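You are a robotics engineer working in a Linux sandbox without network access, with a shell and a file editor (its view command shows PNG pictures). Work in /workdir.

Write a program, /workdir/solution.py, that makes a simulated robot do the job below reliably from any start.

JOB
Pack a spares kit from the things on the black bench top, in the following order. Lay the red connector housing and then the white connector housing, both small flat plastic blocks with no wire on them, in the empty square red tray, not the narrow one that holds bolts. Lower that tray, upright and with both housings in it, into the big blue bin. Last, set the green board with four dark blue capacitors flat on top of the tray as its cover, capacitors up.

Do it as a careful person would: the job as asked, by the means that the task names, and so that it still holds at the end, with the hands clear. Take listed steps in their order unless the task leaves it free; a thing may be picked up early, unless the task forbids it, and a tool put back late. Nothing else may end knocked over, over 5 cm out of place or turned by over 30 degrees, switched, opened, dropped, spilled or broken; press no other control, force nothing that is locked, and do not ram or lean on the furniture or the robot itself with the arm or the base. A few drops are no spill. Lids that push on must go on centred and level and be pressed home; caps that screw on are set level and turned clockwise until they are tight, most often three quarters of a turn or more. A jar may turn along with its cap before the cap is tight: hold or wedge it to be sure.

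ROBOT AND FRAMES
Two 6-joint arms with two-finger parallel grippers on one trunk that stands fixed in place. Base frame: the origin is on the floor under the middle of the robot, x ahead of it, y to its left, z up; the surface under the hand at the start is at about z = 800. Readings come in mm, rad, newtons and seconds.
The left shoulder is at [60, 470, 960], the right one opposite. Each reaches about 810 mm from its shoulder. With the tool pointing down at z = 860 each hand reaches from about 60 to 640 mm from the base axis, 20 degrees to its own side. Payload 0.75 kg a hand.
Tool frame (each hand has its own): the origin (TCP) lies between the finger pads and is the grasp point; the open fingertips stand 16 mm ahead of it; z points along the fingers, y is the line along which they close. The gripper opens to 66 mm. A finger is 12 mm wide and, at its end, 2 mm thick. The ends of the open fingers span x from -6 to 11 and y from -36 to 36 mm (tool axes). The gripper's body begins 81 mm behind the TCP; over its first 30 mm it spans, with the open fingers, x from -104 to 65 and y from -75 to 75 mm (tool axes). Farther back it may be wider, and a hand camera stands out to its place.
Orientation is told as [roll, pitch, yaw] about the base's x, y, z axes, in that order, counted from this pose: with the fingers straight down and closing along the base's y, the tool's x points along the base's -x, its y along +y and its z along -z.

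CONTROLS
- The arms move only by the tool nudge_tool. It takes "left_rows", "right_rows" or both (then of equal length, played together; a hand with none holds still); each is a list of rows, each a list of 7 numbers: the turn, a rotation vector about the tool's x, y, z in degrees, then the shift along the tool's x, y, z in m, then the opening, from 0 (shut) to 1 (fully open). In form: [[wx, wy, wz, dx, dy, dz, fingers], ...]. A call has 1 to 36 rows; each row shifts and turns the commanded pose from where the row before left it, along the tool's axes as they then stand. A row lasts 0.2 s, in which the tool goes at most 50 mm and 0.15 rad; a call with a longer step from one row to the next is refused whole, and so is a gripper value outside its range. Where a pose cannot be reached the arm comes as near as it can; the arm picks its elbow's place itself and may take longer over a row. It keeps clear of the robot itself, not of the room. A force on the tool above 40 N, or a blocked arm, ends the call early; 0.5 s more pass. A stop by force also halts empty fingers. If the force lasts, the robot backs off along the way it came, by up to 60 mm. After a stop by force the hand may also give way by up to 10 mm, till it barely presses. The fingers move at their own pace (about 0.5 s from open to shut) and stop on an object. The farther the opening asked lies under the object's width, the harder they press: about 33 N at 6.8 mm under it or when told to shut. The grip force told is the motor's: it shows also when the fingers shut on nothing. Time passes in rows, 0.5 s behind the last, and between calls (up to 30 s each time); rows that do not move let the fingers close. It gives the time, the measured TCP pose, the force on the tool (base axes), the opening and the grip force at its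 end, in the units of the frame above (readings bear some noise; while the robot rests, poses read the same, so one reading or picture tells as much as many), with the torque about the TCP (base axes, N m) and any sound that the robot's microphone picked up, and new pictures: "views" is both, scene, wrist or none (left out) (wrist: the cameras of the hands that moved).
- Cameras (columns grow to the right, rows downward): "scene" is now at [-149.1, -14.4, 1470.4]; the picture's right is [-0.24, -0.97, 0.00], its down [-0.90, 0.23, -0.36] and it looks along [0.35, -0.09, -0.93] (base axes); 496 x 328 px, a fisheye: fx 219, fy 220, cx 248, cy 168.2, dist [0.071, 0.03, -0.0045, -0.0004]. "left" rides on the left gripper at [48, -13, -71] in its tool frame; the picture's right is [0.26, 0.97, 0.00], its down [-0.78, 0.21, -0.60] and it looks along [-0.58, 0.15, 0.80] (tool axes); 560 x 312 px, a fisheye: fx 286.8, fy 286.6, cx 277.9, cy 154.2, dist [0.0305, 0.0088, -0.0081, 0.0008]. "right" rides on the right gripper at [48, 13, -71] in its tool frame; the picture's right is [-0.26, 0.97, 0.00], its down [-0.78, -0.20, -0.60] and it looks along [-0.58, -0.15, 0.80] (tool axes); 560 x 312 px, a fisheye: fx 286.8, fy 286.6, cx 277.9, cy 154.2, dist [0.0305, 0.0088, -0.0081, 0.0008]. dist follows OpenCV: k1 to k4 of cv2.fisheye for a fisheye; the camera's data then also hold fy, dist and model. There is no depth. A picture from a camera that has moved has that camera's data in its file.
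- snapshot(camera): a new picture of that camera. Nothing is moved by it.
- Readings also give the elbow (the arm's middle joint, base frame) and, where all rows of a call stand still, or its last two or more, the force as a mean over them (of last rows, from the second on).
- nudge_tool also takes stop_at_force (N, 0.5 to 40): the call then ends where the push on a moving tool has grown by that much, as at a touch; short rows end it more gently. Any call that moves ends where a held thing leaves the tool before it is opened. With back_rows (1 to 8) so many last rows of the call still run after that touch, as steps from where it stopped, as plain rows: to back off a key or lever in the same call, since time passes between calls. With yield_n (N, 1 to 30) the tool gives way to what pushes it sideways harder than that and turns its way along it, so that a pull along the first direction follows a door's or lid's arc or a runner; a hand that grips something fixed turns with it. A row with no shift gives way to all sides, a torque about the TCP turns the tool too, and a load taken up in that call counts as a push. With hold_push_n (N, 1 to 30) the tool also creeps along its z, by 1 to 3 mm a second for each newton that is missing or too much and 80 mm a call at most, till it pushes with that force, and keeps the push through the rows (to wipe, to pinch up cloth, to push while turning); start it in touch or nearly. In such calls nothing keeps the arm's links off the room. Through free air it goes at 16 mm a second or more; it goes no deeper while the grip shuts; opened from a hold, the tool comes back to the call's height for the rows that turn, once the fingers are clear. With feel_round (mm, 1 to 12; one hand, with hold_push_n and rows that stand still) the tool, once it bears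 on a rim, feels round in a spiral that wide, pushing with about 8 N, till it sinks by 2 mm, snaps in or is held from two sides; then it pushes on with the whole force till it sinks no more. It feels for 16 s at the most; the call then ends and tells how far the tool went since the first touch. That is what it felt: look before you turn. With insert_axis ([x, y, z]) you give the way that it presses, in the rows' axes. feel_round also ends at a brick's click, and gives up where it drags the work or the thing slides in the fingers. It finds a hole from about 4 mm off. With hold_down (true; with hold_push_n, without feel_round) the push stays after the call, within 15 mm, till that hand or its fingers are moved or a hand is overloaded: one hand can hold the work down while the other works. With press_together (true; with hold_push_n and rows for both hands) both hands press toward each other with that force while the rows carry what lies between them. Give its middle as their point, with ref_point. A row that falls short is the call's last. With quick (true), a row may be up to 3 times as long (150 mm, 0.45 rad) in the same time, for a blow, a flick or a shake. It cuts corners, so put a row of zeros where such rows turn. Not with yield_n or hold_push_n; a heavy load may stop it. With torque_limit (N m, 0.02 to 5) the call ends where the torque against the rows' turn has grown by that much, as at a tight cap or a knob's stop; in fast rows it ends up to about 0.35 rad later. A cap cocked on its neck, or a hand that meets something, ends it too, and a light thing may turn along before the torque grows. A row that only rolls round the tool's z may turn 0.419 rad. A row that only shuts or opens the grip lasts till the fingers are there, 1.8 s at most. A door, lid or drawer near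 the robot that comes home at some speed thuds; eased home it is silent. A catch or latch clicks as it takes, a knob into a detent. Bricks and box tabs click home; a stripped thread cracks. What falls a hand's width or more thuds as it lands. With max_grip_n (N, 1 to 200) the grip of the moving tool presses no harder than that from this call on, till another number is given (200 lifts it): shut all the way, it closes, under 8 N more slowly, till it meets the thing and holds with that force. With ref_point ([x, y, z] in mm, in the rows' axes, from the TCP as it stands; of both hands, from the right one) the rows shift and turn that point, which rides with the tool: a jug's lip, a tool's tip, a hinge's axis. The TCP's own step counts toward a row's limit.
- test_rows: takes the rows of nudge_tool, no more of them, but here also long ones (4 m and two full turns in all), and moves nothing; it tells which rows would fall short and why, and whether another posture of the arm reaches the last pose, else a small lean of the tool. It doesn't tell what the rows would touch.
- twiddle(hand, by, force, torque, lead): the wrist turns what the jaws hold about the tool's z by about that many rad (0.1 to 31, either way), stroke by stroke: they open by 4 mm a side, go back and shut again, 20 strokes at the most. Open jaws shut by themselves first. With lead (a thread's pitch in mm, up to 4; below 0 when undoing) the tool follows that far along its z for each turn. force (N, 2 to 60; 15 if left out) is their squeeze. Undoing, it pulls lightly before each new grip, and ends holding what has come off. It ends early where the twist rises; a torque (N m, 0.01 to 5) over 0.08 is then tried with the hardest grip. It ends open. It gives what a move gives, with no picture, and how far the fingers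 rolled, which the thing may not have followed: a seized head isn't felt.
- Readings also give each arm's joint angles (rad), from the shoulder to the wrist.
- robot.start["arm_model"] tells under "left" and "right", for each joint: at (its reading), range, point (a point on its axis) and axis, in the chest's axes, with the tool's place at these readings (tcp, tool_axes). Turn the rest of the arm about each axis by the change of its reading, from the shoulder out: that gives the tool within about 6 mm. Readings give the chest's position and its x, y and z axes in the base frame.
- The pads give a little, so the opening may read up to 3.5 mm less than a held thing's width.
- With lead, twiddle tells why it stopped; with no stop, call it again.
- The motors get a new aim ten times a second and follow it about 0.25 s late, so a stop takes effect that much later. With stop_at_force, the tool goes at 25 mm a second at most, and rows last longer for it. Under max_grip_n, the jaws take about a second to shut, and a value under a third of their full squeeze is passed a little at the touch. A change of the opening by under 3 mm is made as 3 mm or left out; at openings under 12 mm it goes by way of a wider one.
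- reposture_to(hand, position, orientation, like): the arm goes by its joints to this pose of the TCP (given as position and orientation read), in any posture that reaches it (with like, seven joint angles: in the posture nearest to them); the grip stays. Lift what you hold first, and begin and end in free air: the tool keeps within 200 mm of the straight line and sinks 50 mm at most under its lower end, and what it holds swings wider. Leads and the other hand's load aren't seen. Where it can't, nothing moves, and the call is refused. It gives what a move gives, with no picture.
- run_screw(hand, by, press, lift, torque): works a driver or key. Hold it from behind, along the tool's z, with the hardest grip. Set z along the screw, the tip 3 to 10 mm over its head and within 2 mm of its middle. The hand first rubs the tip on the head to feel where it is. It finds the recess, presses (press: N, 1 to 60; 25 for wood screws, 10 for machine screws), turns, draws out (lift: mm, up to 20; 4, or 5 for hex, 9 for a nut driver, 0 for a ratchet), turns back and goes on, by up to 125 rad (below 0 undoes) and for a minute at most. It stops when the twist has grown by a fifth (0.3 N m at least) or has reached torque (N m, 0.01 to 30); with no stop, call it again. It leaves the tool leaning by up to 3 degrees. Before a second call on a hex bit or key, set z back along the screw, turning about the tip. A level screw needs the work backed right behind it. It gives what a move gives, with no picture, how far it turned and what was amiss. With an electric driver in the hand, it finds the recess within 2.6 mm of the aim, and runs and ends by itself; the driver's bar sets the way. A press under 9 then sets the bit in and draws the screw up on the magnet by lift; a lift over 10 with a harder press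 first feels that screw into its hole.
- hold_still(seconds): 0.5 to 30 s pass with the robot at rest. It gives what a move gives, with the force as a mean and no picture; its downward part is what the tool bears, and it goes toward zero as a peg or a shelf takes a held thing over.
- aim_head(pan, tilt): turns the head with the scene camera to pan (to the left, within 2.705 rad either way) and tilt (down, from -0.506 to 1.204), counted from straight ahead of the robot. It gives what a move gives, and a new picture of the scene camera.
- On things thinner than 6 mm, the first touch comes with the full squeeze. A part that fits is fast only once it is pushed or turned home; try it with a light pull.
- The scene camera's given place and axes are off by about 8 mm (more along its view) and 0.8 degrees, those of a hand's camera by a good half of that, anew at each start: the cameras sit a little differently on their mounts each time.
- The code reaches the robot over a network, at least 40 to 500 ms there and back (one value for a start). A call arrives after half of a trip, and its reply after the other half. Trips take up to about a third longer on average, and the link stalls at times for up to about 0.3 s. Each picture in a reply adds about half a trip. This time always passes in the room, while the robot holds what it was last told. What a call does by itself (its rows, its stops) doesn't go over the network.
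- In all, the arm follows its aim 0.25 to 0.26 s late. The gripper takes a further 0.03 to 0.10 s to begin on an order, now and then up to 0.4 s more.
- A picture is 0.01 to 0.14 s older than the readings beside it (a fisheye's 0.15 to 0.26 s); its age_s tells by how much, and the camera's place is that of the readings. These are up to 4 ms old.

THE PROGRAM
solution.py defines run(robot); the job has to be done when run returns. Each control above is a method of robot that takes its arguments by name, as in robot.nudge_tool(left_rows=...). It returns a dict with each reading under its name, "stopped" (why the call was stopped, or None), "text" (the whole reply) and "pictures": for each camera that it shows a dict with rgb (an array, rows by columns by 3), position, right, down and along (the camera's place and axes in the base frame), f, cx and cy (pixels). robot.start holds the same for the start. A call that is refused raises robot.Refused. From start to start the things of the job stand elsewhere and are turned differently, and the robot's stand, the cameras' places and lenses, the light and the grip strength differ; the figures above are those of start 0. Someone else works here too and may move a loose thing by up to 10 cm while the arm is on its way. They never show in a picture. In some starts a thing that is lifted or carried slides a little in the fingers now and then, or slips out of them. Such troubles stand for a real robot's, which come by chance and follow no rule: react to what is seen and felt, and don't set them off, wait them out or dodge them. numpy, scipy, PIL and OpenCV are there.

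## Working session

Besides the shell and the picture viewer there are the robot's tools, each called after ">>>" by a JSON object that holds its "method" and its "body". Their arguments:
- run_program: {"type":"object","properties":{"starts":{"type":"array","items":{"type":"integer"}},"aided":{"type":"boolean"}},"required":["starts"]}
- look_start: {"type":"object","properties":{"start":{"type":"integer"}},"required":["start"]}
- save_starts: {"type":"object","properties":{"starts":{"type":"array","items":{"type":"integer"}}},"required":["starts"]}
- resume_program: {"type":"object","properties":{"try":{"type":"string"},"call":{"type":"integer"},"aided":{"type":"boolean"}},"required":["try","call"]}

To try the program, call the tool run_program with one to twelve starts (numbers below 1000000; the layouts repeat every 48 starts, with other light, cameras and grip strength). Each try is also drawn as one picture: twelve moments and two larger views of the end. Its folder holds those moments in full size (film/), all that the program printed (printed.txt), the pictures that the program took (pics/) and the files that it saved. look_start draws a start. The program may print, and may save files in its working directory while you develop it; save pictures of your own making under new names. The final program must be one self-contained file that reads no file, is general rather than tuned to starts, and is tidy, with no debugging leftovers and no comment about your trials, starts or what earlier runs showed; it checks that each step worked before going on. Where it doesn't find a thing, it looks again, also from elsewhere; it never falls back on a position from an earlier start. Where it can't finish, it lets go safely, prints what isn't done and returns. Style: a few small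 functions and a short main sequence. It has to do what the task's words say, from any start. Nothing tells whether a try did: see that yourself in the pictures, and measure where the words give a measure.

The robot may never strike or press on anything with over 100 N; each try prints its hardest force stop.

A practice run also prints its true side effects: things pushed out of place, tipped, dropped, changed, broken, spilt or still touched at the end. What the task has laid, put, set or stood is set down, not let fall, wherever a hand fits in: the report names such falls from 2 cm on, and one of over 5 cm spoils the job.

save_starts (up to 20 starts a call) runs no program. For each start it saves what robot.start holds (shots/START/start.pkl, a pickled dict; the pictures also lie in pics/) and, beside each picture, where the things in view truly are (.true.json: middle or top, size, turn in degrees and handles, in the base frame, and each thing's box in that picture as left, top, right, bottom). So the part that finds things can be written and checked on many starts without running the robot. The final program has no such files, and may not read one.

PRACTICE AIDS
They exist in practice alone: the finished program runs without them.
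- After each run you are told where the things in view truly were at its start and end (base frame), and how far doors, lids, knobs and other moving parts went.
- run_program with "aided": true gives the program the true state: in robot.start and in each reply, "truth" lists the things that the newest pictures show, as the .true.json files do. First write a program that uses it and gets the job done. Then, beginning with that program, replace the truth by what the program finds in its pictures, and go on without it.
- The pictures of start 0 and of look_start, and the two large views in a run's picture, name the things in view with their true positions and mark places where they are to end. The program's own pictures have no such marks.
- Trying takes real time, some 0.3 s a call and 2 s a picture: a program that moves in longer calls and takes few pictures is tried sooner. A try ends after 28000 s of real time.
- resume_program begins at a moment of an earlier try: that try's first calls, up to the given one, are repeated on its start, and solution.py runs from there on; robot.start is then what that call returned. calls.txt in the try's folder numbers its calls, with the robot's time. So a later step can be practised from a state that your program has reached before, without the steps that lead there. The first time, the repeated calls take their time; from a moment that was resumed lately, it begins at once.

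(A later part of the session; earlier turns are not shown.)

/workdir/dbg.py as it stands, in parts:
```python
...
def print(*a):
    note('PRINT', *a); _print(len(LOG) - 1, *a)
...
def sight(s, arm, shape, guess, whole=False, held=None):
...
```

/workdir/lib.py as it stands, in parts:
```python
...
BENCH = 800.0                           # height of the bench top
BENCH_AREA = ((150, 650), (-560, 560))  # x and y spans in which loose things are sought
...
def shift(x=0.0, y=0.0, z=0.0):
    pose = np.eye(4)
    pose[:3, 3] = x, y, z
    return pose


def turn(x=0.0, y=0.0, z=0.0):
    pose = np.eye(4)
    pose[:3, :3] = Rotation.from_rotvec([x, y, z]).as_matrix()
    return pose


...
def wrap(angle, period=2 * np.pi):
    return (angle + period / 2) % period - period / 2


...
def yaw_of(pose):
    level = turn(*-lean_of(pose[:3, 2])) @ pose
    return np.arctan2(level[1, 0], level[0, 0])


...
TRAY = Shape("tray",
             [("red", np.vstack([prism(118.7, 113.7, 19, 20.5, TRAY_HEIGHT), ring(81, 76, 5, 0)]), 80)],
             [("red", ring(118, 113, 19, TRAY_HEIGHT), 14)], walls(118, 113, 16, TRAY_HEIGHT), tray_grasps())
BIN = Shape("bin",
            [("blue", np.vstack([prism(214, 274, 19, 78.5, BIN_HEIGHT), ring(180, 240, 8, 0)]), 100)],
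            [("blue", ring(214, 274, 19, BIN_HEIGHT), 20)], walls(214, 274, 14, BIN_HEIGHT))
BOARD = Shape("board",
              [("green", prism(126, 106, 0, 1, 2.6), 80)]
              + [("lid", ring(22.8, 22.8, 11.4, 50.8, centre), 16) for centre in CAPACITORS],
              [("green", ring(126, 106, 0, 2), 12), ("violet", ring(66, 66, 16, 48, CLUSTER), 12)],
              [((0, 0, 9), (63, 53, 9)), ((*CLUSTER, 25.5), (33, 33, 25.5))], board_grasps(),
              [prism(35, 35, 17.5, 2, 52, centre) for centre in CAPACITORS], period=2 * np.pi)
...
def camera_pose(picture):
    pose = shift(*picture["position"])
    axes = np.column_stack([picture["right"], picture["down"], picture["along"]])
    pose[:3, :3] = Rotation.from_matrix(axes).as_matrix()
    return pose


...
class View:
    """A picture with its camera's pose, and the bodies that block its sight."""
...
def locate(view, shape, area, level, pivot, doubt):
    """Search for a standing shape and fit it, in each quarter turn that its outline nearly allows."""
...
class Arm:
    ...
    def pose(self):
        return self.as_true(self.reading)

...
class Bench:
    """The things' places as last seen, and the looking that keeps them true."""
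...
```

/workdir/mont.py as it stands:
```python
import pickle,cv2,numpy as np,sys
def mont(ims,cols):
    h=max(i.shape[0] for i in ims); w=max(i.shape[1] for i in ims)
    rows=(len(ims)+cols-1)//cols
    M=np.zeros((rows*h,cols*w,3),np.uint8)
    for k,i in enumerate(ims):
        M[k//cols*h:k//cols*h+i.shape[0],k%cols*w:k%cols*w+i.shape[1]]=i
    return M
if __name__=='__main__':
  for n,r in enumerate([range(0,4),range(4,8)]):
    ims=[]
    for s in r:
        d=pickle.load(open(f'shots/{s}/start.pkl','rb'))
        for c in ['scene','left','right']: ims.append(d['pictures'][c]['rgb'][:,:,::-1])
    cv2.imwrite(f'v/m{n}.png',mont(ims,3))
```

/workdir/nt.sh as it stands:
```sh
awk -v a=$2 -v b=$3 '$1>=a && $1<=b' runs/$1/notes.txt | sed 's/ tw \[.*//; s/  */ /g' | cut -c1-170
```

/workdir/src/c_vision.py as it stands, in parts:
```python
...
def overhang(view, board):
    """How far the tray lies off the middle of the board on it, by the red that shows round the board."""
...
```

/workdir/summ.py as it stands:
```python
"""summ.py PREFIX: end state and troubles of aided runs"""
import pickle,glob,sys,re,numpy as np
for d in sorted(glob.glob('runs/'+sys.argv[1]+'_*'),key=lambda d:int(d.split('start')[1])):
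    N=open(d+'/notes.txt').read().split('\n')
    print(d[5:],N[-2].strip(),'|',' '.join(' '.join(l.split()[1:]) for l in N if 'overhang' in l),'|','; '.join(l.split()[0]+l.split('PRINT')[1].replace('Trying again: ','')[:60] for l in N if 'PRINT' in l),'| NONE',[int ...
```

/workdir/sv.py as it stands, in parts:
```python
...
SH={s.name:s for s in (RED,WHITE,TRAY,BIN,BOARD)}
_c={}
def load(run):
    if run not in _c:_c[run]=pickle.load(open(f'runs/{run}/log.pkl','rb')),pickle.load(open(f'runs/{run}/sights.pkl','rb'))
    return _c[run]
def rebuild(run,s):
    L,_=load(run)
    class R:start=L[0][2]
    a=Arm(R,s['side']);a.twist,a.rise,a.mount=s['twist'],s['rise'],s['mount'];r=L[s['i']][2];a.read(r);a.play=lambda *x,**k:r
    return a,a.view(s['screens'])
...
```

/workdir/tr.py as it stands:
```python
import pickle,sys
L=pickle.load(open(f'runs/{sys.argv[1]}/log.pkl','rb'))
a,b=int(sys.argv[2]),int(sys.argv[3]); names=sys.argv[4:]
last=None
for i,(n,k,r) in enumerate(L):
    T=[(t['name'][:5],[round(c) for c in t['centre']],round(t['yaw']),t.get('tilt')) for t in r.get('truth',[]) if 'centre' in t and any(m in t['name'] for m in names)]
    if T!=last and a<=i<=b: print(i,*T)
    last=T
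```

>>> {"method": "run_program", "body": {"starts": [10,16,11,18,20,21,22,23], "aided": true}}

```text
start 10: the program ran to its end; ended at 356 s after 199 calls; force stops 0; side effects: none; picture: runs/016_start10/film.png
truly, at the start (base frame, mm): connector housing middle [304.0, 68.0, 804.0], turned -152.0 degrees; red connector tray top [435.0, 41.0, 803.0], turned 68.0 degrees; connector housing middle [219.0, -98.0, 804.0], turned -18.0 degrees; red connector tray middle [435.0, 41.0, 811.0], turned 68.0 degrees; blue rework bin middle [472.0, -327.0, 840.0], turned -150.0 degrees; capacitor board middle [362.0, 358.0, 825.0], turned 72.0 degrees; brass nut middle [540.0, 280.0, 807.0], turned -80.0 degrees; hex bolt middle [560.0, 275.0, 808.0], turned -74.0 degrees; red bolt tray middle [569.0, 288.0, 811.0], turned -91.0 degrees
truly, at the end (base frame, mm): connector housing middle [469.0, -349.0, 812.0], turned -12.0 degrees; red connector tray top [489.0, -355.0, 807.0], turned -58.0 degrees; connector housing middle [502.0, -351.0, 812.0], turned 136.0 degrees; red connector tray middle [489.0, -355.0, 815.0], turned -58.0 degrees; blue rework bin middle [472.0, -327.0, 840.0], turned -150.0 degrees; capacitor board middle [489.0, -353.0, 851.0], turned -58.0 degrees; first spare panel lamp wire connector middle [260.0, -638.0, 1009.0], turned -117.0 degrees; first spare panel lamp twisted wires middle [257.0, -672.0, 1002.0]; first spare panel arc force wire connector middle [278.0, -685.0, 1054.0], turned -136.0 degrees; first spare panel arc force twisted wires middle [265.0, -699.0, 1018.0]; first spare panel current twisted wires middle [231.0, -716.0, 1015.0]; bare chassis fan rotor middle [434.0, -676.0, 923.0],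 turned to -0.0 degrees (shut 0.0, open 360.0); front panel middle [230.0, -712.0, 905.0], turned -90.0 degrees; first spare panel meter twisted wires middle [290.0, -760.0, 1044.0]; bare chassis breaker toggle middle [435.0, -651.0, 838.0], turned to -25.0 degrees (shut -25.0, open 25.0); brass nut middle [540.0, 280.0, 807.0], turned -80.0 degrees
truly, parts that move: bare chassis fan rotor turns from 0 (shut) to 360 (open) degrees: -0 at the start, -0 to -0 on the way, -0 at the end; right pallet stop turns from 0 (shut) to 175 (open) degrees: -0 at the start, -0 to -0 on the way, -0 at the end; bare chassis breaker toggle turns from -25 (shut) to 25 (open) degrees: -25 at the start, -25 to -25 on the way, -25 at the end; driver bit slides from 0 (shut) to 3 (open) mm: 0 at the start, 0 to 0 on the way, 0 at the end; left pallet stop turns from 0 (shut) to 175 (open) degrees: -0 at the start, -0 to -0 on the way, -0 at the end; driver direction switch turns from 0 (shut) to 90 (open) degrees: 0 at the start, 0 to 0 on the way, 0 at the end; coupler sleeve slides from 0 (shut) to 4 (open) mm: -0 at the start, -0 to -0 on the way, -0 at the end; current knob turns from -135 (shut) to 135 (open) degrees: 0 at the start, 0 to 0 on the way, 0 at the end
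118 Trying again: the board is not where it was.

start 16: the program ran to its end; ended at 424 s after 204 calls; force stops 0; side effects: none; picture: runs/016_start16/film.png
truly, at the start (base frame, mm): connector housing middle [413.0, 171.0, 804.0], turned -40.0 degrees; red connector tray top [411.0, -29.0, 803.0], turned 15.0 degrees; connector housing middle [212.0, 65.0, 804.0], turned -110.0 degrees; red connector tray middle [411.0, -29.0, 811.0], turned 15.0 degrees; blue rework bin middle [412.0, -369.0, 840.0], turned 8.0 degrees; capacitor board middle [245.0, 204.0, 825.0], turned -1.0 degrees; bare chassis fan rotor middle [434.0, -676.0, 923.0], turned to -0.0 degrees (shut 0.0, open 360.0); first spare panel arc force twisted wires middle [265.0, -699.0, 1018.0]; bare chassis breaker toggle middle [435.0, -651.0, 838.0], turned to -25.0 degrees (shut -25.0, open 25.0); bare chassis middle [428.0, -810.0, 910.0], turned -90.0 degrees; front panel middle [230.0, -712.0, 905.0], turned -90.0 degrees; red air valve middle [586.0, -800.0, 987.0], turned to -0.0 degrees (shut 0.0, open 90.0); brass nut middle [540.0, 280.0, 807.0], turned -80.0 degrees; hex bolt middle [545.0, 295.0, 808.0], turned -109.0 degrees; hex bolt middle [560.0, 275.0, 808.0], turned -74.0 degrees; sleeved lead connector middle [612.0, 140.0, 803.0], turned 162.0 degrees
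truly, at the end (base frame, mm): connector housing middle [434.0, -410.0, 812.0], turned -174.0 degrees; red connector tray top [416.0, -407.0, 807.0], turned -83.0 degrees; connector housing middle [401.0, -412.0, 812.0], turned -76.0 degrees; red connector tray middle [416.0, -407.0, 815.0], turned -83.0 degrees; blue rework bin middle [412.0, -369.0, 840.0], turned 8.0 degrees; capacitor board middle [413.0, -409.0, 851.0], turned -83.0 degrees; first spare panel lamp wire connector middle [260.0, -638.0, 1009.0], turned -117.0 degrees; first spare panel lamp twisted wires middle [257.0, -672.0, 1002.0]; first spare panel arc force wire connector middle [278.0, -685.0, 1054.0], turned -136.0 degrees; first spare panel arc force twisted wires middle [265.0, -699.0, 1018.0]; first spare panel current twisted wires middle [231.0, -716.0, 1015.0]; bare chassis fan rotor middle [434.0, -676.0, 923.0], turned to -0.0 degrees (shut 0.0, open 360.0); front panel middle [230.0, -712.0, 905.0], turned -90.0 degrees; first spare panel meter twisted wires middle [290.0, -760.0, 1044.0]; brass nut middle [540.0, 280.0, 807.0], turned -80.0 degrees; hex bolt middle [545.0, 295.0, 808.0], turned -109.0 degrees
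truly, parts that move: bare chassis fan rotor turns from 0 (shut) to 360 (open) degrees: -0 at the start, -0 to -0 on the way, -0 at the end; bare chassis breaker toggle turns from -25 (shut) to 25 (open) degrees: -25 at the start, -25 to -25 on the way, -25 at the end; red air valve turns from 0 (shut) to 90 (open) degrees: -0 at the start, -0 to -0 on the way, -0 at the end; driver bit slides from 0 (shut) to 3 (open) mm: 0 at the start, 0 to 0 on the way, 0 at the end; left pallet stop turns from 0 (shut) to 175 (open) degrees: -0 at the start, -0 to -0 on the way, -0 at the end; right pallet stop turns from 0 (shut) to 175 (open) degrees: -0 at the start, -0 to -0 on the way, -0 at the end; driver direction switch turns from 0 (shut) to 90 (open) degrees: 0 at the start, 0 to 0 on the way, 0 at the end; coupler sleeve slides from 0 (shut) to 4 (open) mm: -0 at the start, -0 to -0 on the way, -0 at the end
161 Trying again: the board is not where it was.

start 11: the program ran to its end; ended at 837 s after 399 calls; force stops 0; side effects: none; picture: runs/016_start11/film.png
truly, at the start (base frame, mm): connector housing middle [277.0, 137.0, 804.0], turned 0.0 degrees; red connector tray top [466.0, 97.0, 803.0], turned 115.0 degrees; connector housing middle [248.0, 102.0, 804.0], turned -114.0 degrees; red connector tray middle [466.0, 97.0, 811.0], turned 115.0 degrees; blue rework bin middle [419.0, -182.0, 840.0], turned 82.0 degrees; capacitor board middle [340.0, 279.0, 825.0], turned 53.0 degrees; brass nut middle [540.0, 280.0, 807.0], turned -80.0 degrees; hex bolt middle [545.0, 295.0, 808.0], turned -109.0 degrees; hex bolt middle [560.0, 275.0, 808.0], turned -74.0 degrees; red bolt tray middle [569.0, 288.0, 811.0], turned -91.0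 degrees; brass nut middle [569.0, 303.0, 807.0], turned 172.0 degrees; hex bolt middle [580.0, 296.0, 808.0], turned 155.0 degrees; hex bolt middle [595.0, 285.0, 808.0], turned 149.0 degrees; sleeved lead connector middle [612.0, 139.0, 803.0], turned 162.0 degrees
truly, at the end (base frame, mm): connector housing middle [464.0, -191.0, 812.0], turned 157.0 degrees; red connector tray top [451.0, -179.0, 807.0], turned -6.0 degrees; connector housing middle [437.0, -179.0, 812.0], turned 173.0 degrees; red connector tray middle [451.0, -179.0, 815.0], turned -6.0 degrees; blue rework bin middle [419.0, -182.0, 840.0], turned 82.0 degrees; capacitor board middle [449.0, -179.0, 851.0], turned -7.0 degrees; first spare panel lamp wire connector middle [260.0, -638.0, 1009.0], turned -117.0 degrees; first spare panel lamp twisted wires middle [257.0, -672.0, 1002.0]; first spare panel arc force wire connector middle [277.0, -685.0, 1054.0], turned -136.0 degrees; first spare panel arc force twisted wires middle [265.0, -700.0, 1018.0]; first spare panel current twisted wires middle [231.0, -716.0, 1015.0]; bare chassis fan rotor middle [434.0, -676.0, 923.0], turned to -0.0 degrees (shut 0.0, open 360.0); front panel middle [230.0, -712.0, 905.0], turned -90.0 degrees; first spare panel meter twisted wires middle [290.0, -760.0, 1044.0]; bare chassis breaker toggle middle [435.0, -651.0, 838.0], turned to -25.0 degrees (shut -25.0, open 25.0); brass nut middle [540.0, 280.0, 807.0], turned -80.0 degrees
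truly, parts that move: left pallet stop turns from 0 (shut) to 175 (open) degrees: -0 at the start, -0 to -0 on the way, -0 at the end; driver bit slides from 0 (shut) to 3 (open) mm: 0 at the start, 0 to 0 on the way, 0 at the end; current knob turns from -135 (shut) to 135 (open) degrees: 0 at the start, 0 to 0 on the way, 0 at the end; right pallet stop turns from 0 (shut) to 175 (open) degrees: -0 at the start, -0 to -0 on the way, -0 at the end; bare chassis fan rotor turns from 0 (shut) to 360 (open) degrees: -0 at the start, -0 to -0 on the way, -0 at the end; bare chassis breaker toggle turns from -25 (shut) to 25 (open) degrees: -25 at the start, -25 to -25 on the way, -25 at the end; driver direction switch turns from 0 (shut) to 90 (open) degrees: 0 at the start, 0 to 0 on the way, 0 at the end; coupler sleeve slides from 0 (shut) to 4 (open) mm: -0 at the start, -0 to -0 on the way, -0 at the end
135 Trying again: the right arm stopped short: stopped in row 1 (right hand): the held thing left the tool; the commanded pose is now the measured one.
273 Trying again: the left arm stopped short: stopped in row 7 (left hand): the held thing left the tool; the commanded pose is now the measured one.
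302 Trying again: the left arm stopped short: stopped in row 3 (left hand): the held thing left the tool; the commanded pose is now the measured one.
323 Trying again: the board is not where it was.

start 18: the program ran to its end; ended at 350 s after 185 calls; force stops 0; side effects: none; picture: runs/016_start18/film.png
truly, at the start (base frame, mm): connector housing middle [428.0, 106.0, 804.0], turned -14.0 degrees; red connector tray top [456.0, -6.0, 803.0], turned 172.0 degrees; connector housing middle [230.0, -100.0, 804.0], turned 88.0 degrees; red connector tray middle [456.0, -6.0, 811.0], turned 172.0 degrees; blue rework bin middle [436.0, -201.0, 840.0], turned 82.0 degrees; capacitor board middle [267.0, 132.0, 825.0], turned 108.0 degrees; brass nut middle [540.0, 280.0, 807.0], turned -80.0 degrees; hex bolt middle [545.0, 295.0, 808.0], turned -109.0 degrees; hex bolt middle [560.0, 275.0, 808.0], turned -74.0 degrees; red bolt tray middle [569.0, 288.0, 811.0], turned -91.0 degrees
truly, at the end (base frame, mm): connector housing middle [479.0, -218.0, 812.0], turned -51.0 degrees; red connector tray top [470.0, -207.0, 807.0], turned 173.0 degrees; connector housing middle [449.0, -203.0, 812.0], turned 79.0 degrees; red connector tray middle [470.0, -207.0, 815.0], turned 173.0 degrees; blue rework bin middle [436.0, -201.0, 840.0], turned 82.0 degrees; capacitor board middle [470.0, -205.0, 851.0], turned -6.0 degrees; first spare panel lamp wire connector middle [260.0, -638.0, 1009.0], turned -117.0 degrees; first spare panel lamp twisted wires middle [257.0, -672.0, 1002.0]; first spare panel arc force wire connector middle [277.0, -685.0, 1054.0], turned -136.0 degrees; first spare panel arc force twisted wires middle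 [265.0, -700.0, 1018.0]; first spare panel current twisted wires middle [231.0, -716.0, 1015.0]; bare chassis fan rotor middle [434.0, -676.0, 923.0], turned to -0.0 degrees (shut 0.0, open 360.0); front panel middle [230.0, -712.0, 905.0], turned -90.0 degrees; first spare panel meter twisted wires middle [290.0, -760.0, 1044.0]; bare chassis breaker toggle middle [435.0, -651.0, 838.0], turned to -25.0 degrees (shut -25.0, open 25.0); brass nut middle [540.0, 280.0, 807.0], turned -80.0 degrees
truly, parts that move: bare chassis fan rotor turns from 0 (shut) to 360 (open) degrees: -0 at the start, -0 to -0 on the way, -0 at the end; bare chassis breaker toggle turns from -25 (shut) to 25 (open) degrees: -25 at the start, -25 to -25 on the way, -25 at the end; driver bit slides from 0 (shut) to 3 (open) mm: 0 at the start, 0 to 0 on the way, 0 at the end; right pallet stop turns from 0 (shut) to 175 (open) degrees: -0 at the start, -0 to -0 on the way, -0 at the end; current knob turns from -135 (shut) to 135 (open) degrees: 0 at the start, 0 to 0 on the way, 0 at the end; driver direction switch turns from 0 (shut) to 90 (open) degrees: 0 at the start, 0 to 0 on the way, 0 at the end; coupler sleeve slides from 0 (shut) to 4 (open) mm: -0 at the start, -0 to -0 on the way, -0 at the end

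start 20: the program ran to its end; ended at 306 s after 175 calls; force stops 0; side effects: none; picture: runs/016_start20/film.png
truly, at the start (base frame, mm): connector housing middle [307.0, 85.0, 804.0], turned 60.0 degrees; red connector tray top [370.0, -64.0, 803.0], turned -178.0 degrees; connector housing middle [215.0, -47.0, 804.0], turned 60.0 degrees; red connector tray middle [370.0, -64.0, 811.0], turned -178.0 degrees; blue rework bin middle [400.0, -324.0, 840.0], turned -33.0 degrees; capacitor board middle [325.0, 255.0, 825.0], turned 20.0 degrees; sleeved lead connector middle [612.0, 139.0, 803.0], turned 162.0 degrees; brass nut middle [540.0, 280.0, 807.0], turned -80.0 degrees; hex bolt middle [560.0, 275.0, 808.0], turned -74.0 degrees; hex bolt middle [545.0, 295.0, 808.0], turned -109.0 degrees
truly, at the end (base frame, mm): connector housing middle [374.0, -368.0, 812.0], turned -121.0 degrees; red connector tray top [378.0, -352.0, 807.0], turned 58.0 degrees; red connector tray middle [378.0, -352.0, 815.0], turned 58.0 degrees; blue rework bin middle [400.0, -324.0, 840.0], turned -33.0 degrees; capacitor board middle [377.0, -349.0, 851.0], turned -123.0 degrees; first spare panel lamp wire connector middle [260.0, -638.0, 1009.0], turned -117.0 degrees; first spare panel lamp twisted wires middle [257.0, -672.0, 1002.0]; first spare panel arc force wire connector middle [277.0, -685.0, 1054.0], turned -136.0 degrees; first spare panel arc force twisted wires middle [265.0, -700.0, 1018.0]; first spare panel current twisted wires middle [231.0, -716.0, 1015.0]; bare chassis fan rotor middle [434.0, -676.0, 923.0], turned to -0.0 degrees (shut 0.0, open 360.0); front panel middle [230.0, -712.0, 905.0], turned -90.0 degrees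; first spare panel meter twisted wires middle [290.0, -760.0, 1044.0]; bare chassis breaker toggle middle [435.0, -651.0, 838.0], turned to -25.0 degrees (shut -25.0, open 25.0); brass nut middle [540.0, 280.0, 807.0], turned -80.0 degrees; hex bolt middle [545.0, 295.0, 808.0], turned -109.0 degrees
truly, parts that move: bare chassis fan rotor turns from 0 (shut) to 360 (open) degrees: -0 at the start, -0 to -0 on the way, -0 at the end; bare chassis breaker toggle turns from -25 (shut) to 25 (open) degrees: -25 at the start, -25 to -25 on the way, -25 at the end; driver bit slides from 0 (shut) to 3 (open) mm: 0 at the start, 0 to 0 on the way, 0 at the end; right pallet stop turns from 0 (shut) to 175 (open) degrees: -0 at the start, -0 to -0 on the way, -0 at the end; driver direction switch turns from 0 (shut) to 90 (open) degrees: 0 at the start, 0 to 0 on the way, 0 at the end; coupler sleeve slides from 0 (shut) to 4 (open) mm: -0 at the start, -0 to -0 on the way, -0 at the end

start 21: the program ran to its end; ended at 411 s after 232 calls; force stops 0; side effects: none; picture: runs/016_start21/film.png
truly, at the start (base frame, mm): connector housing middle [291.0, 164.0, 804.0], turned 163.0 degrees; red connector tray top [469.0, 72.0, 803.0], turned -170.0 degrees; connector housing middle [391.0, -90.0, 804.0], turned 95.0 degrees; red connector tray middle [469.0, 72.0, 811.0], turned -170.0 degrees; blue rework bin middle [390.0, -355.0, 840.0], turned 153.0 degrees; capacitor board middle [407.0, 332.0, 825.0], turned 23.0 degrees
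truly, at the end (base frame, mm): red connector tray top [370.0, -385.0, 807.0], turned 64.0 degrees; connector housing middle [377.0, -372.0, 812.0], turned -56.0 degrees; red connector tray middle [370.0, -385.0, 815.0], turned 64.0 degrees; blue rework bin middle [390.0, -355.0, 840.0], turned 153.0 degrees; capacitor board middle [372.0, -384.0, 851.0], turned -116.0 degrees; first spare panel lamp twisted wires middle [307.0, -672.0, 1002.0]; first spare panel arc force twisted wires middle [315.0, -700.0, 1018.0]; first spare panel current twisted wires middle [281.0, -716.0, 1015.0]; first spare panel current wire connector middle [277.0, -753.0, 1022.0], turned -109.0 degrees; front panel middle [280.0, -712.0, 905.0], turned -90.0 degrees; first spare panel meter twisted wires middle [340.0, -760.0, 1044.0]; bare chassis fan rotor middle [484.0, -676.0, 923.0], turned to -0.0 degrees (shut 0.0, open 360.0); bare chassis breaker toggle middle [485.0, -651.0, 838.0], turned to -25.0 degrees (shut -25.0, open 25.0); brass nut middle [590.0, 280.0, 807.0], turned -80.0 degrees; hex bolt middle [595.0, 295.0, 808.0], turned -109.0 degrees; bare chassis middle [478.0, -810.0, 910.0], turned -90.0 degrees
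truly, parts that move: bare chassis fan rotor turns from 0 (shut) to 360 (open) degrees: -0 at the start, -0 to -0 on the way, -0 at the end; bare chassis breaker toggle turns from -25 (shut) to 25 (open) degrees: -25 at the start, -25 to -25 on the way, -25 at the end; driver bit slides from 0 (shut) to 3 (open) mm: 0 at the start, 0 to 0 on the way, 0 at the end; left pallet stop turns from 0 (shut) to 175 (open) degrees: -0 at the start, -0 to -0 on the way, -0 at the end; right pallet stop turns from 0 (shut) to 175 (open) degrees: -0 at the start, -0 to -0 on the way, -0 at the end; driver direction switch turns from 0 (shut) to 90 (open) degrees: 0 at the start, 0 to 0 on the way, 0 at the end
118 Trying again: the bin is not where it was.
196 Trying again: the board is not where it was.

start 22: the program ran to its end; ended at 451 s after 267 calls; force stops 0; side effects: none; picture: runs/016_start22/film.png
truly, at the start (base frame, mm): connector housing middle [333.0, 128.0, 804.0], turned 142.0 degrees; red connector tray top [429.0, 86.0, 803.0], turned -92.0 degrees; connector housing middle [332.0, -2.0, 804.0], turned 134.0 degrees; red connector tray middle [429.0, 86.0, 811.0], turned -92.0 degrees; blue rework bin middle [347.0, -348.0, 840.0], turned 135.0 degrees; capacitor board middle [394.0, 282.0, 825.0], turned -164.0 degrees; brass nut middle [540.0, 280.0, 807.0], turned -80.0 degrees; hex bolt middle [545.0, 295.0, 808.0], turned -109.0 degrees; hex bolt middle [560.0, 275.0, 808.0], turned -74.0 degrees; red bolt tray middle [569.0, 288.0, 811.0], turned -91.0 degrees; brass nut middle [569.0, 303.0, 807.0], turned 172.0 degrees; hex bolt middle [580.0, 296.0, 808.0], turned 155.0 degrees; hex bolt middle [595.0, 285.0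, 808.0], turned 149.0 degrees; driver bit middle [694.0, -114.0, 818.0], slid to 0.0 (shut 0.0, open 3.0)
truly, at the end (base frame, mm): red connector tray top [345.0, -348.0, 807.0], turned 40.0 degrees; red connector tray middle [345.0, -348.0, 815.0], turned 40.0 degrees; blue rework bin middle [348.0, -349.0, 840.0], turned 135.0 degrees; capacitor board middle [346.0, -349.0, 851.0], turned -129.0 degrees; first spare panel lamp wire connector middle [260.0, -638.0, 1009.0], turned -117.0 degrees; first spare panel lamp twisted wires middle [257.0, -672.0, 1002.0]; first spare panel arc force twisted wires middle [265.0, -700.0, 1018.0]; first spare panel current twisted wires middle [231.0, -716.0, 1015.0]; bare chassis fan rotor middle [434.0, -676.0, 923.0], turned to -0.0 degrees (shut 0.0, open 360.0); front panel middle [230.0, -712.0, 905.0], turned -90.0 degrees; first spare panel meter twisted wires middle [290.0, -760.0, 1044.0]; brass nut middle [540.0, 280.0, 807.0], turned -80.0 degrees; hex bolt middle [545.0, 295.0, 808.0], turned -109.0 degrees; brass nut middle [569.0, 303.0, 807.0], turned 172.0 degrees; hex bolt middle [560.0, 275.0, 808.0], turned -74.0 degrees; red bolt tray middle [569.0, 288.0, 811.0], turned -91.0 degrees
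truly, parts that move: driver bit slides from 0 (shut) to 3 (open) mm: 0 at the start, 0 to 0 on the way, 0 at the end; bare chassis fan rotor turns from 0 (shut) to 360 (open) degrees: -0 at the start, -0 to -0 on the way, -0 at the end; bare chassis breaker toggle turns from -25 (shut) to 25 (open) degrees: -25 at the start, -25 to -25 on the way, -25 at the end; left pallet stop turns from 0 (shut) to 175 (open) degrees: -0 at the start, -0 to -0 on the way, -0 at the end; right pallet stop turns from 0 (shut) to 175 (open) degrees: -0 at the start, -0 to -0 on the way, -0 at the end; driver direction switch turns from 0 (shut) to 90 (open) degrees: 0 at the start, 0 to 0 on the way, 0 at the end; coupler sleeve slides from 0 (shut) to 4 (open) mm: -0 at the start, -0 to -0 on the way, -0 at the end
36 The right hand's yaw is taken as read.
204 Trying again: the right arm stopped short: stopped in row 4 (right hand): the held thing left the tool; the commanded pose is now the measured one.

start 23: the program ran to its end; ended at 282 s after 189 calls; force stops 0; side effects: none; picture: runs/016_start23/film.png
truly, at the start (base frame, mm): connector housing middle [389.0, 54.0, 804.0], turned -108.0 degrees; red connector tray top [477.0, -6.0, 803.0], turned -173.0 degrees; connector housing middle [258.0, 65.0, 804.0], turned 101.0 degrees; red connector tray middle [477.0, -6.0, 811.0], turned -173.0 degrees; blue rework bin middle [428.0, -278.0, 840.0], turned 152.0 degrees; capacitor board middle [332.0, 290.0, 825.0], turned -26.0 degrees
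truly, at the end (base frame, mm): connector housing middle [466.0, -229.0, 812.0], turned 18.0 degrees; red connector tray middle [451.0, -235.0, 815.0], turned -116.0 degrees; blue rework bin middle [428.0, -278.0, 840.0], turned 152.0 degrees; capacitor board middle [450.0, -231.0, 851.0], turned 65.0 degrees; first spare panel lamp twisted wires middle [307.0, -672.0, 1002.0]; first spare panel arc force twisted wires middle [315.0, -700.0, 1018.0]; first spare panel current twisted wires middle [281.0, -716.0, 1015.0]; first spare panel current wire connector middle [277.0, -753.0, 1022.0], turned -109.0 degrees; front panel middle [280.0, -712.0, 905.0], turned -90.0 degrees; first spare panel meter twisted wires middle [340.0, -760.0, 1044.0]; bare chassis fan rotor middle [484.0, -676.0, 923.0], turned to -0.0 degrees (shut 0.0, open 360.0); bare chassis breaker toggle middle [485.0, -651.0, 838.0], turned to -25.0 degrees (shut -25.0, open 25.0); brass nut middle [590.0, 280.0, 807.0], turned -80.0 degrees; hex bolt middle [595.0, 295.0, 808.0], turned -109.0 degrees; bare chassis middle [478.0, -810.0, 910.0], turned -90.0 degrees; brass nut middle [619.0, 303.0, 807.0], turned 172.0 degrees
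truly, parts that move: bare chassis fan rotor turns from 0 (shut) to 360 (open) degrees: -0 at the start, -0 to -0 on the way, -0 at the end; bare chassis breaker toggle turns from -25 (shut) to 25 (open) degrees: -25 at the start, -25 to -25 on the way, -25 at the end; driver bit slides from 0 (shut) to 3 (open) mm: 0 at the start, 0 to 0 on the way, 0 at the end; right pallet stop turns from 0 (shut) to 175 (open) degrees: -0 at the start, -0 to -0 on the way, -0 at the end; driver direction switch turns from 0 (shut) to 90 (open) degrees: 0 at the start, 0 to 0 on the way, 0 at the end; coupler sleeve slides from 0 (shut) to 4 (open) mm: -0 at the start, -0 to -0 on the way, -0 at the end; current knob turns from -135 (shut) to 135 (open) degrees: 0 at the start, 0 to 0 on the way, 0 at the end
```

```bash
cd /workdir; python3 summ.py 016 | cut -c1-400; sh nt.sh 016_start22 8 44; echo; sh nt.sh 016_start22 186 270;  python3 tr.py 016_start22 190 270 "red connector" "board" | cut -c1-120
```

```text
016_start10 199 END t 356.2 cpu 21 | overhang [ 0. -0.1] | 118 the board is not where it was. | NONE [117] 
016_start11 399 END t 836.6 cpu 52 | overhang [0. 0.] | 135 the right arm stopped short: stopped in row 1 (right hand):; 273 the left arm stopped short: stopped in row 7 (left hand): t; 302 the left arm stopped short: stopped in row 3 (left hand): t; 323 the board is not where it was. | NONE [17, 21, 146, 184] 
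016_start16 204 END t 423.2 cpu 21 | overhang [0. 2.1] | 161 the board is not where it was. | NONE [] 
016_start18 185 END t 350.3 cpu 14 | overhang [ 0. -1.1] |  | NONE [] 
016_start20 175 END t 306.3 cpu 14 | overhang [0. 2.1] |  | NONE [] 
016_start21 232 END t 411.0 cpu 23 | overhang [ 0. -0.1] | 118 the bin is not where it was.; 196 the board is not where it was. | NONE [102, 104, 106, 108] 
016_start22 267 END t 451.0 cpu 28 | overhang [-8.6 9.1] overhang [33.6 16.1] overhang [-11.6 -3. ] overhang [ 5.6 -8.1] | 36 The right hand's yaw is taken as read.; 204 the right arm stopped short: stopped in row 4 (right hand): | NONE [] 
016_start23 189 END t 281.6 cpu 17 | overhang [ 0. -2.1] |  | NONE [] 
 11 sight l board r130 first 0.18/0.85 best 0.97/0.81 at [397.1 277.2 800. ] yaw -162.3 tilt 0.0 moved 19.9 err [ 3.1 -4.8] 1.7
 13 sight l board r130 first 0.97/0.85 best 0.97/0.85 at [393.9 277. 800. ] yaw -162.1 tilt 0.0 moved 3.2 err [-0.1 -5. ] 1.9
 15 sight l board r130 first 0.94/0.75 best 0.94/0.75 at [397.4 276.8 800. ] yaw -162.1 tilt 0.0 moved 0.6 err [ 3.4 -5.2] 1.9
 17 sight l tray r130 first 1.00/0.89 best 1.00/0.89 at [425. 78.6 800. ] yaw 88.2 tilt 0.0 moved 20.3 err [-4. -7.4] 0.2
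 20 sight r bin r130 first 1.00/0.54 best 1.00/0.54 at [ 329.5 -328.7 798.4] yaw 129.5 tilt 5.5 moved 15.6 err [-17.5 19.3] -5.5
 22 sight r bin r130 first 1.00/0.57 best 1.00/0.57 at [ 353.3 -344. 800. ] yaw 129.7 tilt 0.0 moved 10.8 err [6.3 4. ] -5.3
 24 sight r bin r130 first 1.00/0.69 best 1.00/0.69 at [ 339.8 -351.7 800. ] yaw 129.8 tilt 0.0 moved 4.9 err [-7.2 -3.7] -5.2
 26 sight r bin r130 first 1.00/0.57 best 1.00/0.57 at [ 347.1 -347.6 800. ] yaw 129.7 tilt 0.0 moved 8.3 err [0.1 0.4] -5.3
 28 sight r bin r130 first 1.00/0.57 best 1.00/0.57 at [ 354.6 -345.3 800. ] yaw 129.6 tilt 0.0 moved 7.9 err [7.6 2.7] -5.4
 30 sight r bin r130 first 1.00/0.68 best 1.00/0.68 at [ 340.4 -351.4 800. ] yaw 129.7 tilt 0.0 moved 7.7 err [-6.6 -3.4] -5.3
 32 sight r bin r130 first 1.00/0.57 best 1.00/0.57 at [ 346.3 -347.4 800. ] yaw 129.7 tilt 0.0 moved 7.2 err [-0.7 0.6] -5.3
 34 sight r bin r130 first 1.00/0.58 best 1.00/0.58 at [ 354.2 -344.9 800. ] yaw 129.7 tilt 0.0 moved 8.2 err [7.2 3.1] -5.3
 36 sight r bin r130 first 1.00/0.68 best 1.00/0.68 at [ 339.8 -351.9 800. ] yaw 129.8 tilt 0.0 moved 7.9 err [-7.2 -3.9] -5.2
 36 PRINT The right hand's yaw is taken as read.
 38 sight r tray r130 first 1.00/1.00 best 1.00/1.00 at [435.2 72.8 800. ] yaw 83.1 tilt 0.0 moved 11.7 err [ 6.2 -13.2] -4.9
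 41 sight l red h r130 first 0.42/1.00 best 0.97/1.00 at [327.8 120.3 800.8] yaw 142.8 tilt 0.0 moved 17.6 err [-5.2 -7.7] 0.8
 43 sight l white r130 first 0.05/1.00 best 1.00/1.00 at [325.6 -10.6 800.3] yaw 134.6 tilt 0.0 moved 20.6 err [-6.4 -8.6] 0.6

187 sight r bin r130 first 1.00/0.53 best 1.00/0.53 at [ 349.4 -346. 800. ] yaw 129.9 tilt 0.0 moved 14.4 err [1.4 2. ] -5.1
189 sight r board r130 first 0.95/1.00 best 0.95/1.00 at [ 346.3 -376.2 826. ] yaw 45.4 tilt 0.0 moved 11.2 err [ 1.3 -0.2] -5.6
190 overhang [-8.6 9.1]
192 sight r board r130 first 0.95/0.98 best 0.95/0.98 at [ 346.6 -375.2 826. ] yaw 45.4 tilt 0.0 moved 1.1 err [1.6 0.8] -5.6
192 PICK right board grasp [0] lean 0 open 66.0 t 342.5
195 sight r board r0 first 0.95/0.74 best 0.95/0.74 at [ 347.6 -375.6 825.7] yaw 43.0 tilt 0.8 moved 1.0 err [2.6 0.4] -8.0
200 lower r from [-0.6 -3.7 42.7] to [ 0.9 0.3 -0.1] lead [ 0.2 0.8 -1.3] calls 5 stretch 302
201 grip 0 gap 61.0 force 32.2
203 carry underside [112, 121] lead [0. 0. 0.] gap 0.0
204 grip 66.0 gap 65.8 force 0.1
204 PRINT Trying again: the right arm stopped short: stopped in row 4 (right hand): the held thing left the tool; the commanded pose is now the measured one.
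208 sight r bin r130 first 1.00/0.55 best 1.00/0.55 at [ 348.2 -347.6 800. ] yaw 130.0 tilt 0.0 moved 2.0 err [0.2 1.4] -5.0
210 sight r board r130 first 0.23/0.90 best 0.96/0.77 at [ 327.9 -367.3 826. ] yaw 7.7 tilt 0.0 moved 21.1 err [1.9 3.7] -5.3
211 overhang [33.6 16.1]
213 sight r board r130 first 0.97/0.90 best 0.97/0.90 at [ 326.4 -369.3 826. ] yaw 7.7 tilt 0.0 moved 2.4 err [0.4 1.7] -5.3
213 PICK right board grasp [3] lean 0 open 66.0 t 371.4
216 sight r board r0 first 0.98/0.56 best 0.98/0.56 at [ 321.7 -369.1 825.6] yaw 5.4 tilt 0.4 moved 4.7 err [-4.3 1.9] -7.6
221 lower r from [ 3.8 -2.7 43.2] to [-0.6 -0.2 -0.4] lead [ 0.2 -0.8 -0.5] calls 5 stretch 289
222 grip 0 gap 59.8 force 32.8
224 carry underside [112, 118] lead [3.6 3. 5.6] gap 59.8
225 sight r bin r0 first 1.00/0.32 best 1.00/0.32 at [ 331.2 -354.5 803.3] yaw 129.2 tilt 1.1 moved 18.3 err [-16.8 -5.5] -5.8
226 carry underside [99] lead [ 0.2 0.9 10.4] gap 59.8
227 sight r bin r0 first 1.00/0.31 best 1.00/0.31 at [ 332.1 -358.4 802.7] yaw 128.1 tilt 1.6 moved 4.0 err [-15.9 -9.4] -6.9
229 carry underside [109, 118] lead [ 5.1 -0.7 5.5] gap 59.8
233 lower r from [-1.6 -0. 27.9] to [ 0.4 -0.3 0.2] lead [ 1.1 -0.3 0.6] calls 3 stretch 351
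234 grip 66.0 gap 66.0 force 0.1
237 sight r bin r130 first 1.00/0.57 best 1.00/0.57 at [ 348.8 -349.4 800. ] yaw 130.3 tilt 0.0 moved 18.3 err [ 0.8 -0.4] -4.7
239 sight r board r130 first 0.94/0.77 best 0.94/0.77 at [ 340.1 -353.6 826. ] yaw -135.7 tilt 0.0 moved 20.1 err [0.1 1.4] -5.7
240 overhang [-11.6 -3. ]
242 sight r board r130 first 0.93/0.83 best 0.93/0.83 at [ 341.2 -353.8 826. ] yaw -135.8 tilt 0.0 moved 1.1 err [1.2 1.2] -5.8
242 PICK right board grasp [6] lean 0 open 66.0 t 417.3
245 sight r board r0 first 0.99/0.51 best 0.99/0.51 at [ 340. -348.6 825.1] yaw -137.9 tilt 0.5 moved 5.3 err [-0. 6.4] -7.9
250 lower r from [ 0.8 -5.8 42.3] to [ 0.6 -0.2 -0. ] lead [-0.1 -0.4 -0.5] calls 5 stretch 350
251 grip 0 gap 60.3 force 33.0
253 carry underside [107, 118] lead [-0.8 -1.6 6.2] gap 60.3
254 sight r bin r0 first 1.00/0.38 best 1.00/0.38 at [ 357.6 -347.2 801.4] yaw 128.2 tilt 0.8 moved 9.2 err [9.6 1.8] -6.8
255 carry underside [90] lead [6. 2.9 4.7] gap 60.3
259 lower r from [-1.7 -0.7 28.1] to [0.5 0.4 0.5] lead [ 0.6 -0.4 0.6] calls 3 stretch 358
260 grip 66.0 gap 66.0 force 0.0
263 sight r bin r130 first 1.00/0.54 best 1.00/0.54 at [ 347.8 -348.2 800. ] yaw 130.2 tilt 0.0 moved 1.5 err [-0.2 0.8] -4.8
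265 sight r board r130 first 0.97/0.83 best 0.97/0.83 at [ 346.4 -349.1 826. ] yaw -134.6 tilt 0.0 moved 7.0 err [ 0.4 -0.1] -5.6
266 overhang [ 5.6 -8.1]
267 END t 451.0 cpu 28
201 ('red c', [332, -377, 815], 49, 0) ('capac', [345, -375, 851], 52, 0)
202 ('red c', [332, -377, 815], 49, 0) ('capac', [348, -377, 938], 52, 2)
203 ('red c', [345, -348, 815], 39, 0) ('capac', [326, -371, 851], 13, 0) ('main ', [21, -814, 884], -86, 0)
207 ('red c', [345, -348, 815], 39, 0) ('capac', [326, -371, 851], 13, 0)
222 ('red c', [345, -348, 815], 39, 0) ('capac', [325, -371, 851], 14, 0)
223 ('red c', [345, -348, 815], 39, 0) ('capac', [326, -375, 938], 12, 2)
224 ('red c', [345, -348, 815], 39, 0) ('capac', [292, -279, 944], -131, 0)
226 ('red c', [345, -348, 815], 39, 0) ('capac', [279, -283, 925], -131, 1)
227 ('red c', [345, -348, 815], 39, 0) ('capac', [279, -284, 925], -131, 1)
228 ('red c', [345, -348, 815], 39, 0) ('capac', [279, -283, 936], -131, 1)
229 ('red c', [345, -348, 815], 39, 0) ('capac', [337, -355, 945], -132, 1)
230 ('red c', [345, -348, 815], 39, 0) ('capac', [340, -355, 883], -131, 1)
231 ('red c', [345, -348, 815], 39, 0) ('capac', [341, -354, 873], -130, 1)
232 ('red c', [345, -348, 815], 39, 0) ('capac', [342, -355, 863], -130, 1)
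233 ('red c', [345, -348, 815], 39, 0) ('capac', [341, -355, 855], -130, 1)
234 ('red c', [345, -348, 815], 39, 0) ('capac', [340, -355, 851], -130, 0)
251 ('red c', [345, -348, 815], 40, 0) ('capac', [340, -354, 851], -130, 0)
252 ('red c', [345, -348, 815], 40, 0) ('capac', [341, -355, 935], -131, 2)
253 ('red c', [345, -348, 815], 40, 0) ('capac', [277, -418, 945], -130, 2)
254 ('red c', [345, -348, 815], 40, 0) ('capac', [275, -419, 945], -130, 2)
255 ('red c', [345, -348, 815], 40, 0) ('capac', [341, -354, 917], -130, 1)
256 ('red c', [345, -348, 815], 40, 0) ('capac', [345, -350, 879], -129, 0)
257 ('red c', [345, -348, 815], 40, 0) ('capac', [347, -349, 870], -129, 0)
258 ('red c', [345, -348, 815], 40, 0) ('capac', [346, -349, 860], -129, 1)
259 ('red c', [345, -348, 815], 40, 0) ('capac', [346, -349, 852], -129, 1)
260 ('red c', [345, -348, 815], 40, 0) ('capac', [346, -349, 851], -129, 0)
```

```bash
cd /workdir; cat > t_peek.py <<'E'
from sv import *
import glob,sv
np.set_printoptions(suppress=True,precision=1)
def rel(b,t): l=inv(b)@t; return np.r_[l[:2,3],np.degrees(wrap(yaw_of(l),np.pi))]
for pre in sys.argv[1:]:
  for d in sorted(glob.glob('runs/'+pre+'_*')):
    run=d[5:]; sv._c.clear(); L,S=load(run); bel={}
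    for s in S:
        if s['place'] is None: continue
        bel[SH[s['shape']]]=s['place']
        if s['shape']!='board' or not s['reach'] or s['place'][2,3]<815: continue
        T={t['name']:t for t in L[s['i']][2]['truth'] if 'centre' in t}
        if 'capacitor board' not in T or 'red connector tray' not in T: continue
        P=lambda t:shift(*t['centre'])@turn(z=np.radians(t['yaw']))
        a,v=rebuild(run,s); B=Bench(None,[a]); B.places=dict(bel); b=s['place']
        o=overhang(v,b); old=bel[TRAY]
        p=B.sight(a,TRAY,old)
        print(run,s['i'],'true',rel(P(T['capacitor board']),P(T['red connector tray'])),'old',rel(b,old),'over',o,'sight',None if p is None else rel(b,p))
E
python3 t_peek.py 016 014
```

```text
016_start10 197 true [ 1.7 -1.1  0. ] old [ 0.9 -3.2 -1.2] over [ 0.  -0.1] sight [ 1.8 -1.5 -0.7]
016_start11 397 true [2.  0.2 1. ] old [-0.7 -2.1  0.7] over [0. 0.] sight [-1.7 -1.   0.3]
016_start16 202 true [-1.6  3.2  0. ] old [-1.6  1.4  0.8] over [0. 0.] sight None
016_start18 183 true [ 0.2 -2.  -1. ] old [-2.7 -2.3 -1.1] over [ 0.  -2.1] sight [-1.  -3.  -1.2]
016_start20 173 true [2.  2.5 1. ] old [1.6 0.5 0. ] over [0. 0.] sight None
016_start21 230 true [ 1.8 -1.4  0. ] old [ 1.2 -0.8 -0.2] over [0. 0.] sight [ 0.9 -0.9 -0.3]
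016_start22 189 true [-9.   9.5 -2. ] old [-8.5  9.3 -2.6] over [-6.6  9.1] sight [-7.9 10.2 -2.3]
016_start22 192 true [-9.   9.5 -2. ] old [-9.5  8.8 -2.6] over [-8.6  9.1] sight [-9.   9.9 -2.3]
016_start22 210 true [23.7 18.1 26. ] old [ 4.6 -9.2 35.1] over [33.6 17.1] sight [ 30.8  21.2 -62.7]
016_start22 213 true [23.7 18.1 26. ] old [ 6.3 -7.4 35.1] over [32.6 29.1] sight [23.2 18.5 25.6]
016_start22 239 true [ -8.6  -0.7 -11. ] old [20.1 11.4 -1.5] over [-12.6  -3.9] sight None
016_start22 242 true [ -8.6  -0.7 -11. ] old [20.7 10.5 -1.4] over [-9.6 -2.4] sight None
016_start22 265 true [ -0.1  -1.4 -11. ] old [28.   9.7 -2.6] over [ 5.6 -9.1] sight [ 3.9 -2.  79.2]
016_start23 187 true [-3.2 -2.6 -1. ] old [-5.2 -1.9 -1. ] over [0. 0.] sight [-10.3  -1.5  89.5]
014_start11 362 true [ 3.1 -0.7 -1. ] old [ 1.6  0.1 -0.9] over [0. 0.] sight [ 1.1  0.3 -0.6]
014_start13 215 true [ 1.2 -3.9 -2. ] old [ 0.5 -4.4 -2.2] over [ 0.  -4.1] sight [-0.3 -4.3 -1.9]
014_start14 177 true [ 1.3 -3.9 -1. ] old [-1.6 -6.7 -1.5] over [ 0.  -6.1] sight [ 0.2 -6.1 -1.4]
014_start15 230 true [ 0.  0. -1.] old [-2.1 -1.1 -0.7] over [ 0.  -2.1] sight [ 1.6 -3.1 -0.7]
014_start17 259 true [1.6 4.2 2. ] old [3.1 5.9 2. ] over [0.  5.1] sight [1.7 5.3 2.1]
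014_start18 177 true [14.2 -4.3 -5. ] old [-0.2 -4.2 -3.7] over [13.6 -7.1] sight [13.  -6.2 -4.9]
014_start19 180 true [-0.5  3.6 -1. ] old [ 0.6  1.8 -0.3] over [0.  0.1] sight [-2.4  1.3 -0.4]
014_start7 166 true [0. 0. 2.] old [ 0.2 -1.5  2.4] over [ 0.  -0.1] sight None
014_start8 232 true [-3.6  0.6 -1. ] old [-5.8  0.8 -0.3] over [0. 0.] sight [25.8  1.9 89.9]
014_start9 273 true [ 2.7 -3.1 -2. ] old [-0.1 -4.3 -2.7] over [ 0.  -3.1] sight [ 1.4 -3.4 -2.3]
```

```bash
cd /workdir; cat > t_head.py <<'E'
from lib import *
import pickle,glob,sys
np.set_printoptions(suppress=True,precision=1)
for pre in sys.argv[1:]:
  for d in sorted(glob.glob('runs/'+pre+'_*')):
    L=pickle.load(open(d+'/log.pkl','rb')); r=[r for n,k,r in L if n=='aim_head'][0]; pic=r['pictures']['scene']
    v=View(pic,camera_pose(pic)); o=[]
    for sh,name in ((BIN,'blue rework bin'),(BOARD,'capacitor board'),(TRAY,'red connector tray')):
        t=[t for t in r['truth'] if t['name']==name and 'centre' in t]
        f=locate(v,sh,BENCH_AREA,BENCH,v.camera[:3,3],(0.01,8))
        if t: o.append('%s %.2f/%.2f %s %.1f'%(sh.name,f.fitting,f.visible,f.pose[:2,3]-t[0]['centre'][:2],np.degrees(wrap(yaw_of(f.pose)-np.radians(t[0]['yaw']),np.pi/2))))
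    N=[l for l in open(d+'/notes.txt') if 'tray r130' in l and 'err' in l]
    e=[[l.split(' tw ')[0].split()[-1] for l in N if 'sight '+c in l][:1] for c in 'lr']
    print(d[5:],' | '.join(o),e)
E
python3 t_head.py 016 014
```

```text
016_start10 bin 0.99/1.00 [-5.2 -1.2] 1.0 | board 0.61/0.64 [-10.9  -3.6] 0.8 | tray 1.00/1.00 [-16.7  -0.9] 0.6 [['0.6'], ['0.6']]
016_start11 bin 1.00/1.00 [3.3 7.5] 0.8 | board 0.70/0.65 [12.2  2.7] 0.8 | tray 1.00/1.00 [3.5 3.1] -0.6 [['-0.2'], ['-0.7']]
016_start16 bin 0.96/1.00 [7.2 9.9] -1.1 | board 0.67/0.77 [16.5 12.6] -1.2 | tray 1.00/1.00 [ 0.4 10.1] -0.3 [['1.2'], ['-0.6']]
016_start18 bin 1.00/1.00 [-6.3  5.6] -0.3 | board 0.74/0.69 [6.8 5.7] 0.0 | tray 1.00/1.00 [-6.9  2.6] -0.1 [['-0.0'], ['0.6']]
016_start20 bin 1.00/1.00 [9.4 0. ] -0.2 | board 0.69/0.66 [ 6.5 -4.4] 0.3 | tray 1.00/1.00 [ 6.3 -0.8] -1.2 [['-0.1'], ['0.8']]
016_start21 bin 0.93/1.00 [-2.8  0.9] 0.5 | board 0.77/0.64 [-0.6  1.2] -0.8 | tray 1.00/1.00 [-9.1 -0.7] 0.2 [['1.3'], ['0.1']]
016_start22 bin 0.99/1.00 [ 4.1 13.1] 0.9 | board 0.78/0.78 [-11.   7.] 0.4 | tray 1.00/1.00 [-10.4  11. ] 0.3 [['0.2'], ['-4.9']]
016_start23 bin 1.00/1.00 [3.6 3.9] 1.0 | board 0.77/0.78 [-3.4 -3.6] -0.7 | tray 1.00/1.00 [-6.6  2.3] 1.3 [['-2.3'], ['0.4']]
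014_start10 bin 0.99/1.00 [-5.4 -0.6] 0.7 | board 0.61/0.64 [-10.3  -3.5] 1.6 | tray 1.00/1.00 [-16.2  -1.6] 0.4 [['0.8'], ['0.3']]
014_start11 bin 1.00/1.00 [3.3 7.4] 0.8 | board 0.72/0.66 [11.2  2. ] 0.8 | tray 1.00/1.00 [3.3 3. ] -0.6 [['0.2'], ['0.2']]
014_start13 bin 1.00/1.00 [-13.6  11.1] 1.1 | board 0.71/0.69 [-11.5  10.8] -1.5 | tray 1.00/1.00 [-25.4  11.2] -0.0 [['-0.2'], ['1.4']]
014_start14 bin 1.00/1.00 [ 5.6 -2.7] -0.0 | board 0.79/0.80 [ 3.3 -7.2] 0.3 | tray 1.00/1.00 [ 5.  -5.2] -0.2 [['-0.7'], ['0.2']]
014_start15 bin 0.95/1.00 [15.   7.8] -0.4 | board 0.74/0.78 [22.   7.5] -0.6 | tray 1.00/1.00 [13.3  7.2] -0.4 [['3.2'], ['-2.3']]
014_start16 bin 0.96/1.00 [7.4 9.5] -0.9 | board 0.68/0.77 [17.6 13.2] -0.4 | tray 1.00/1.00 [ 0.9 10.1] -1.0 [['1.2'], ['0.2']]
014_start17 bin 0.98/1.00 [-2.3  5.1] -0.3 | board 0.75/0.81 [-11.5   5.6] -0.4 | tray 1.00/1.00 [-11.1   8.3] 1.5 [['-0.1'], ['-2.1']]
014_start18 bin 1.00/1.00 [-6.2  5.6] -0.3 | board 0.74/0.69 [6.5 5.4] 0.0 | tray 1.00/1.00 [-6.4  2.6] -0.1 [['1.3'], ['-1.0']]
014_start19 bin 1.00/1.00 [ 6.8 14.5] -0.4 | board 0.74/0.70 [ 8.7 13.6] 0.5 | tray 1.00/1.00 [ 2.6 13.5] 0.2 [['0.9'], ['-1.3']]
014_start7 bin 1.00/1.00 [19.9  4.1] 0.4 | board 0.67/0.63 [13.9  4.7] 0.2 | tray 1.00/1.00 [8.9 6.3] 0.9 [['-1.1'], ['-0.7']]
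014_start8 bin 0.91/1.00 [ 0.5 12.3] 0.3 | board 0.71/0.73 [-0.7  9.4] 1.5 | tray 1.00/1.00 [-10.    8.9] 0.2 [['1.8'], ['-1.4']]
014_start9 bin 0.99/1.00 [-1.8 -0.2] -0.6 | board 0.74/0.78 [ 5.8 -3. ] -0.7 | tray 1.00/1.00 [-2.9 -2.5] -0.6 [['-1.7'], ['0.2']]
```

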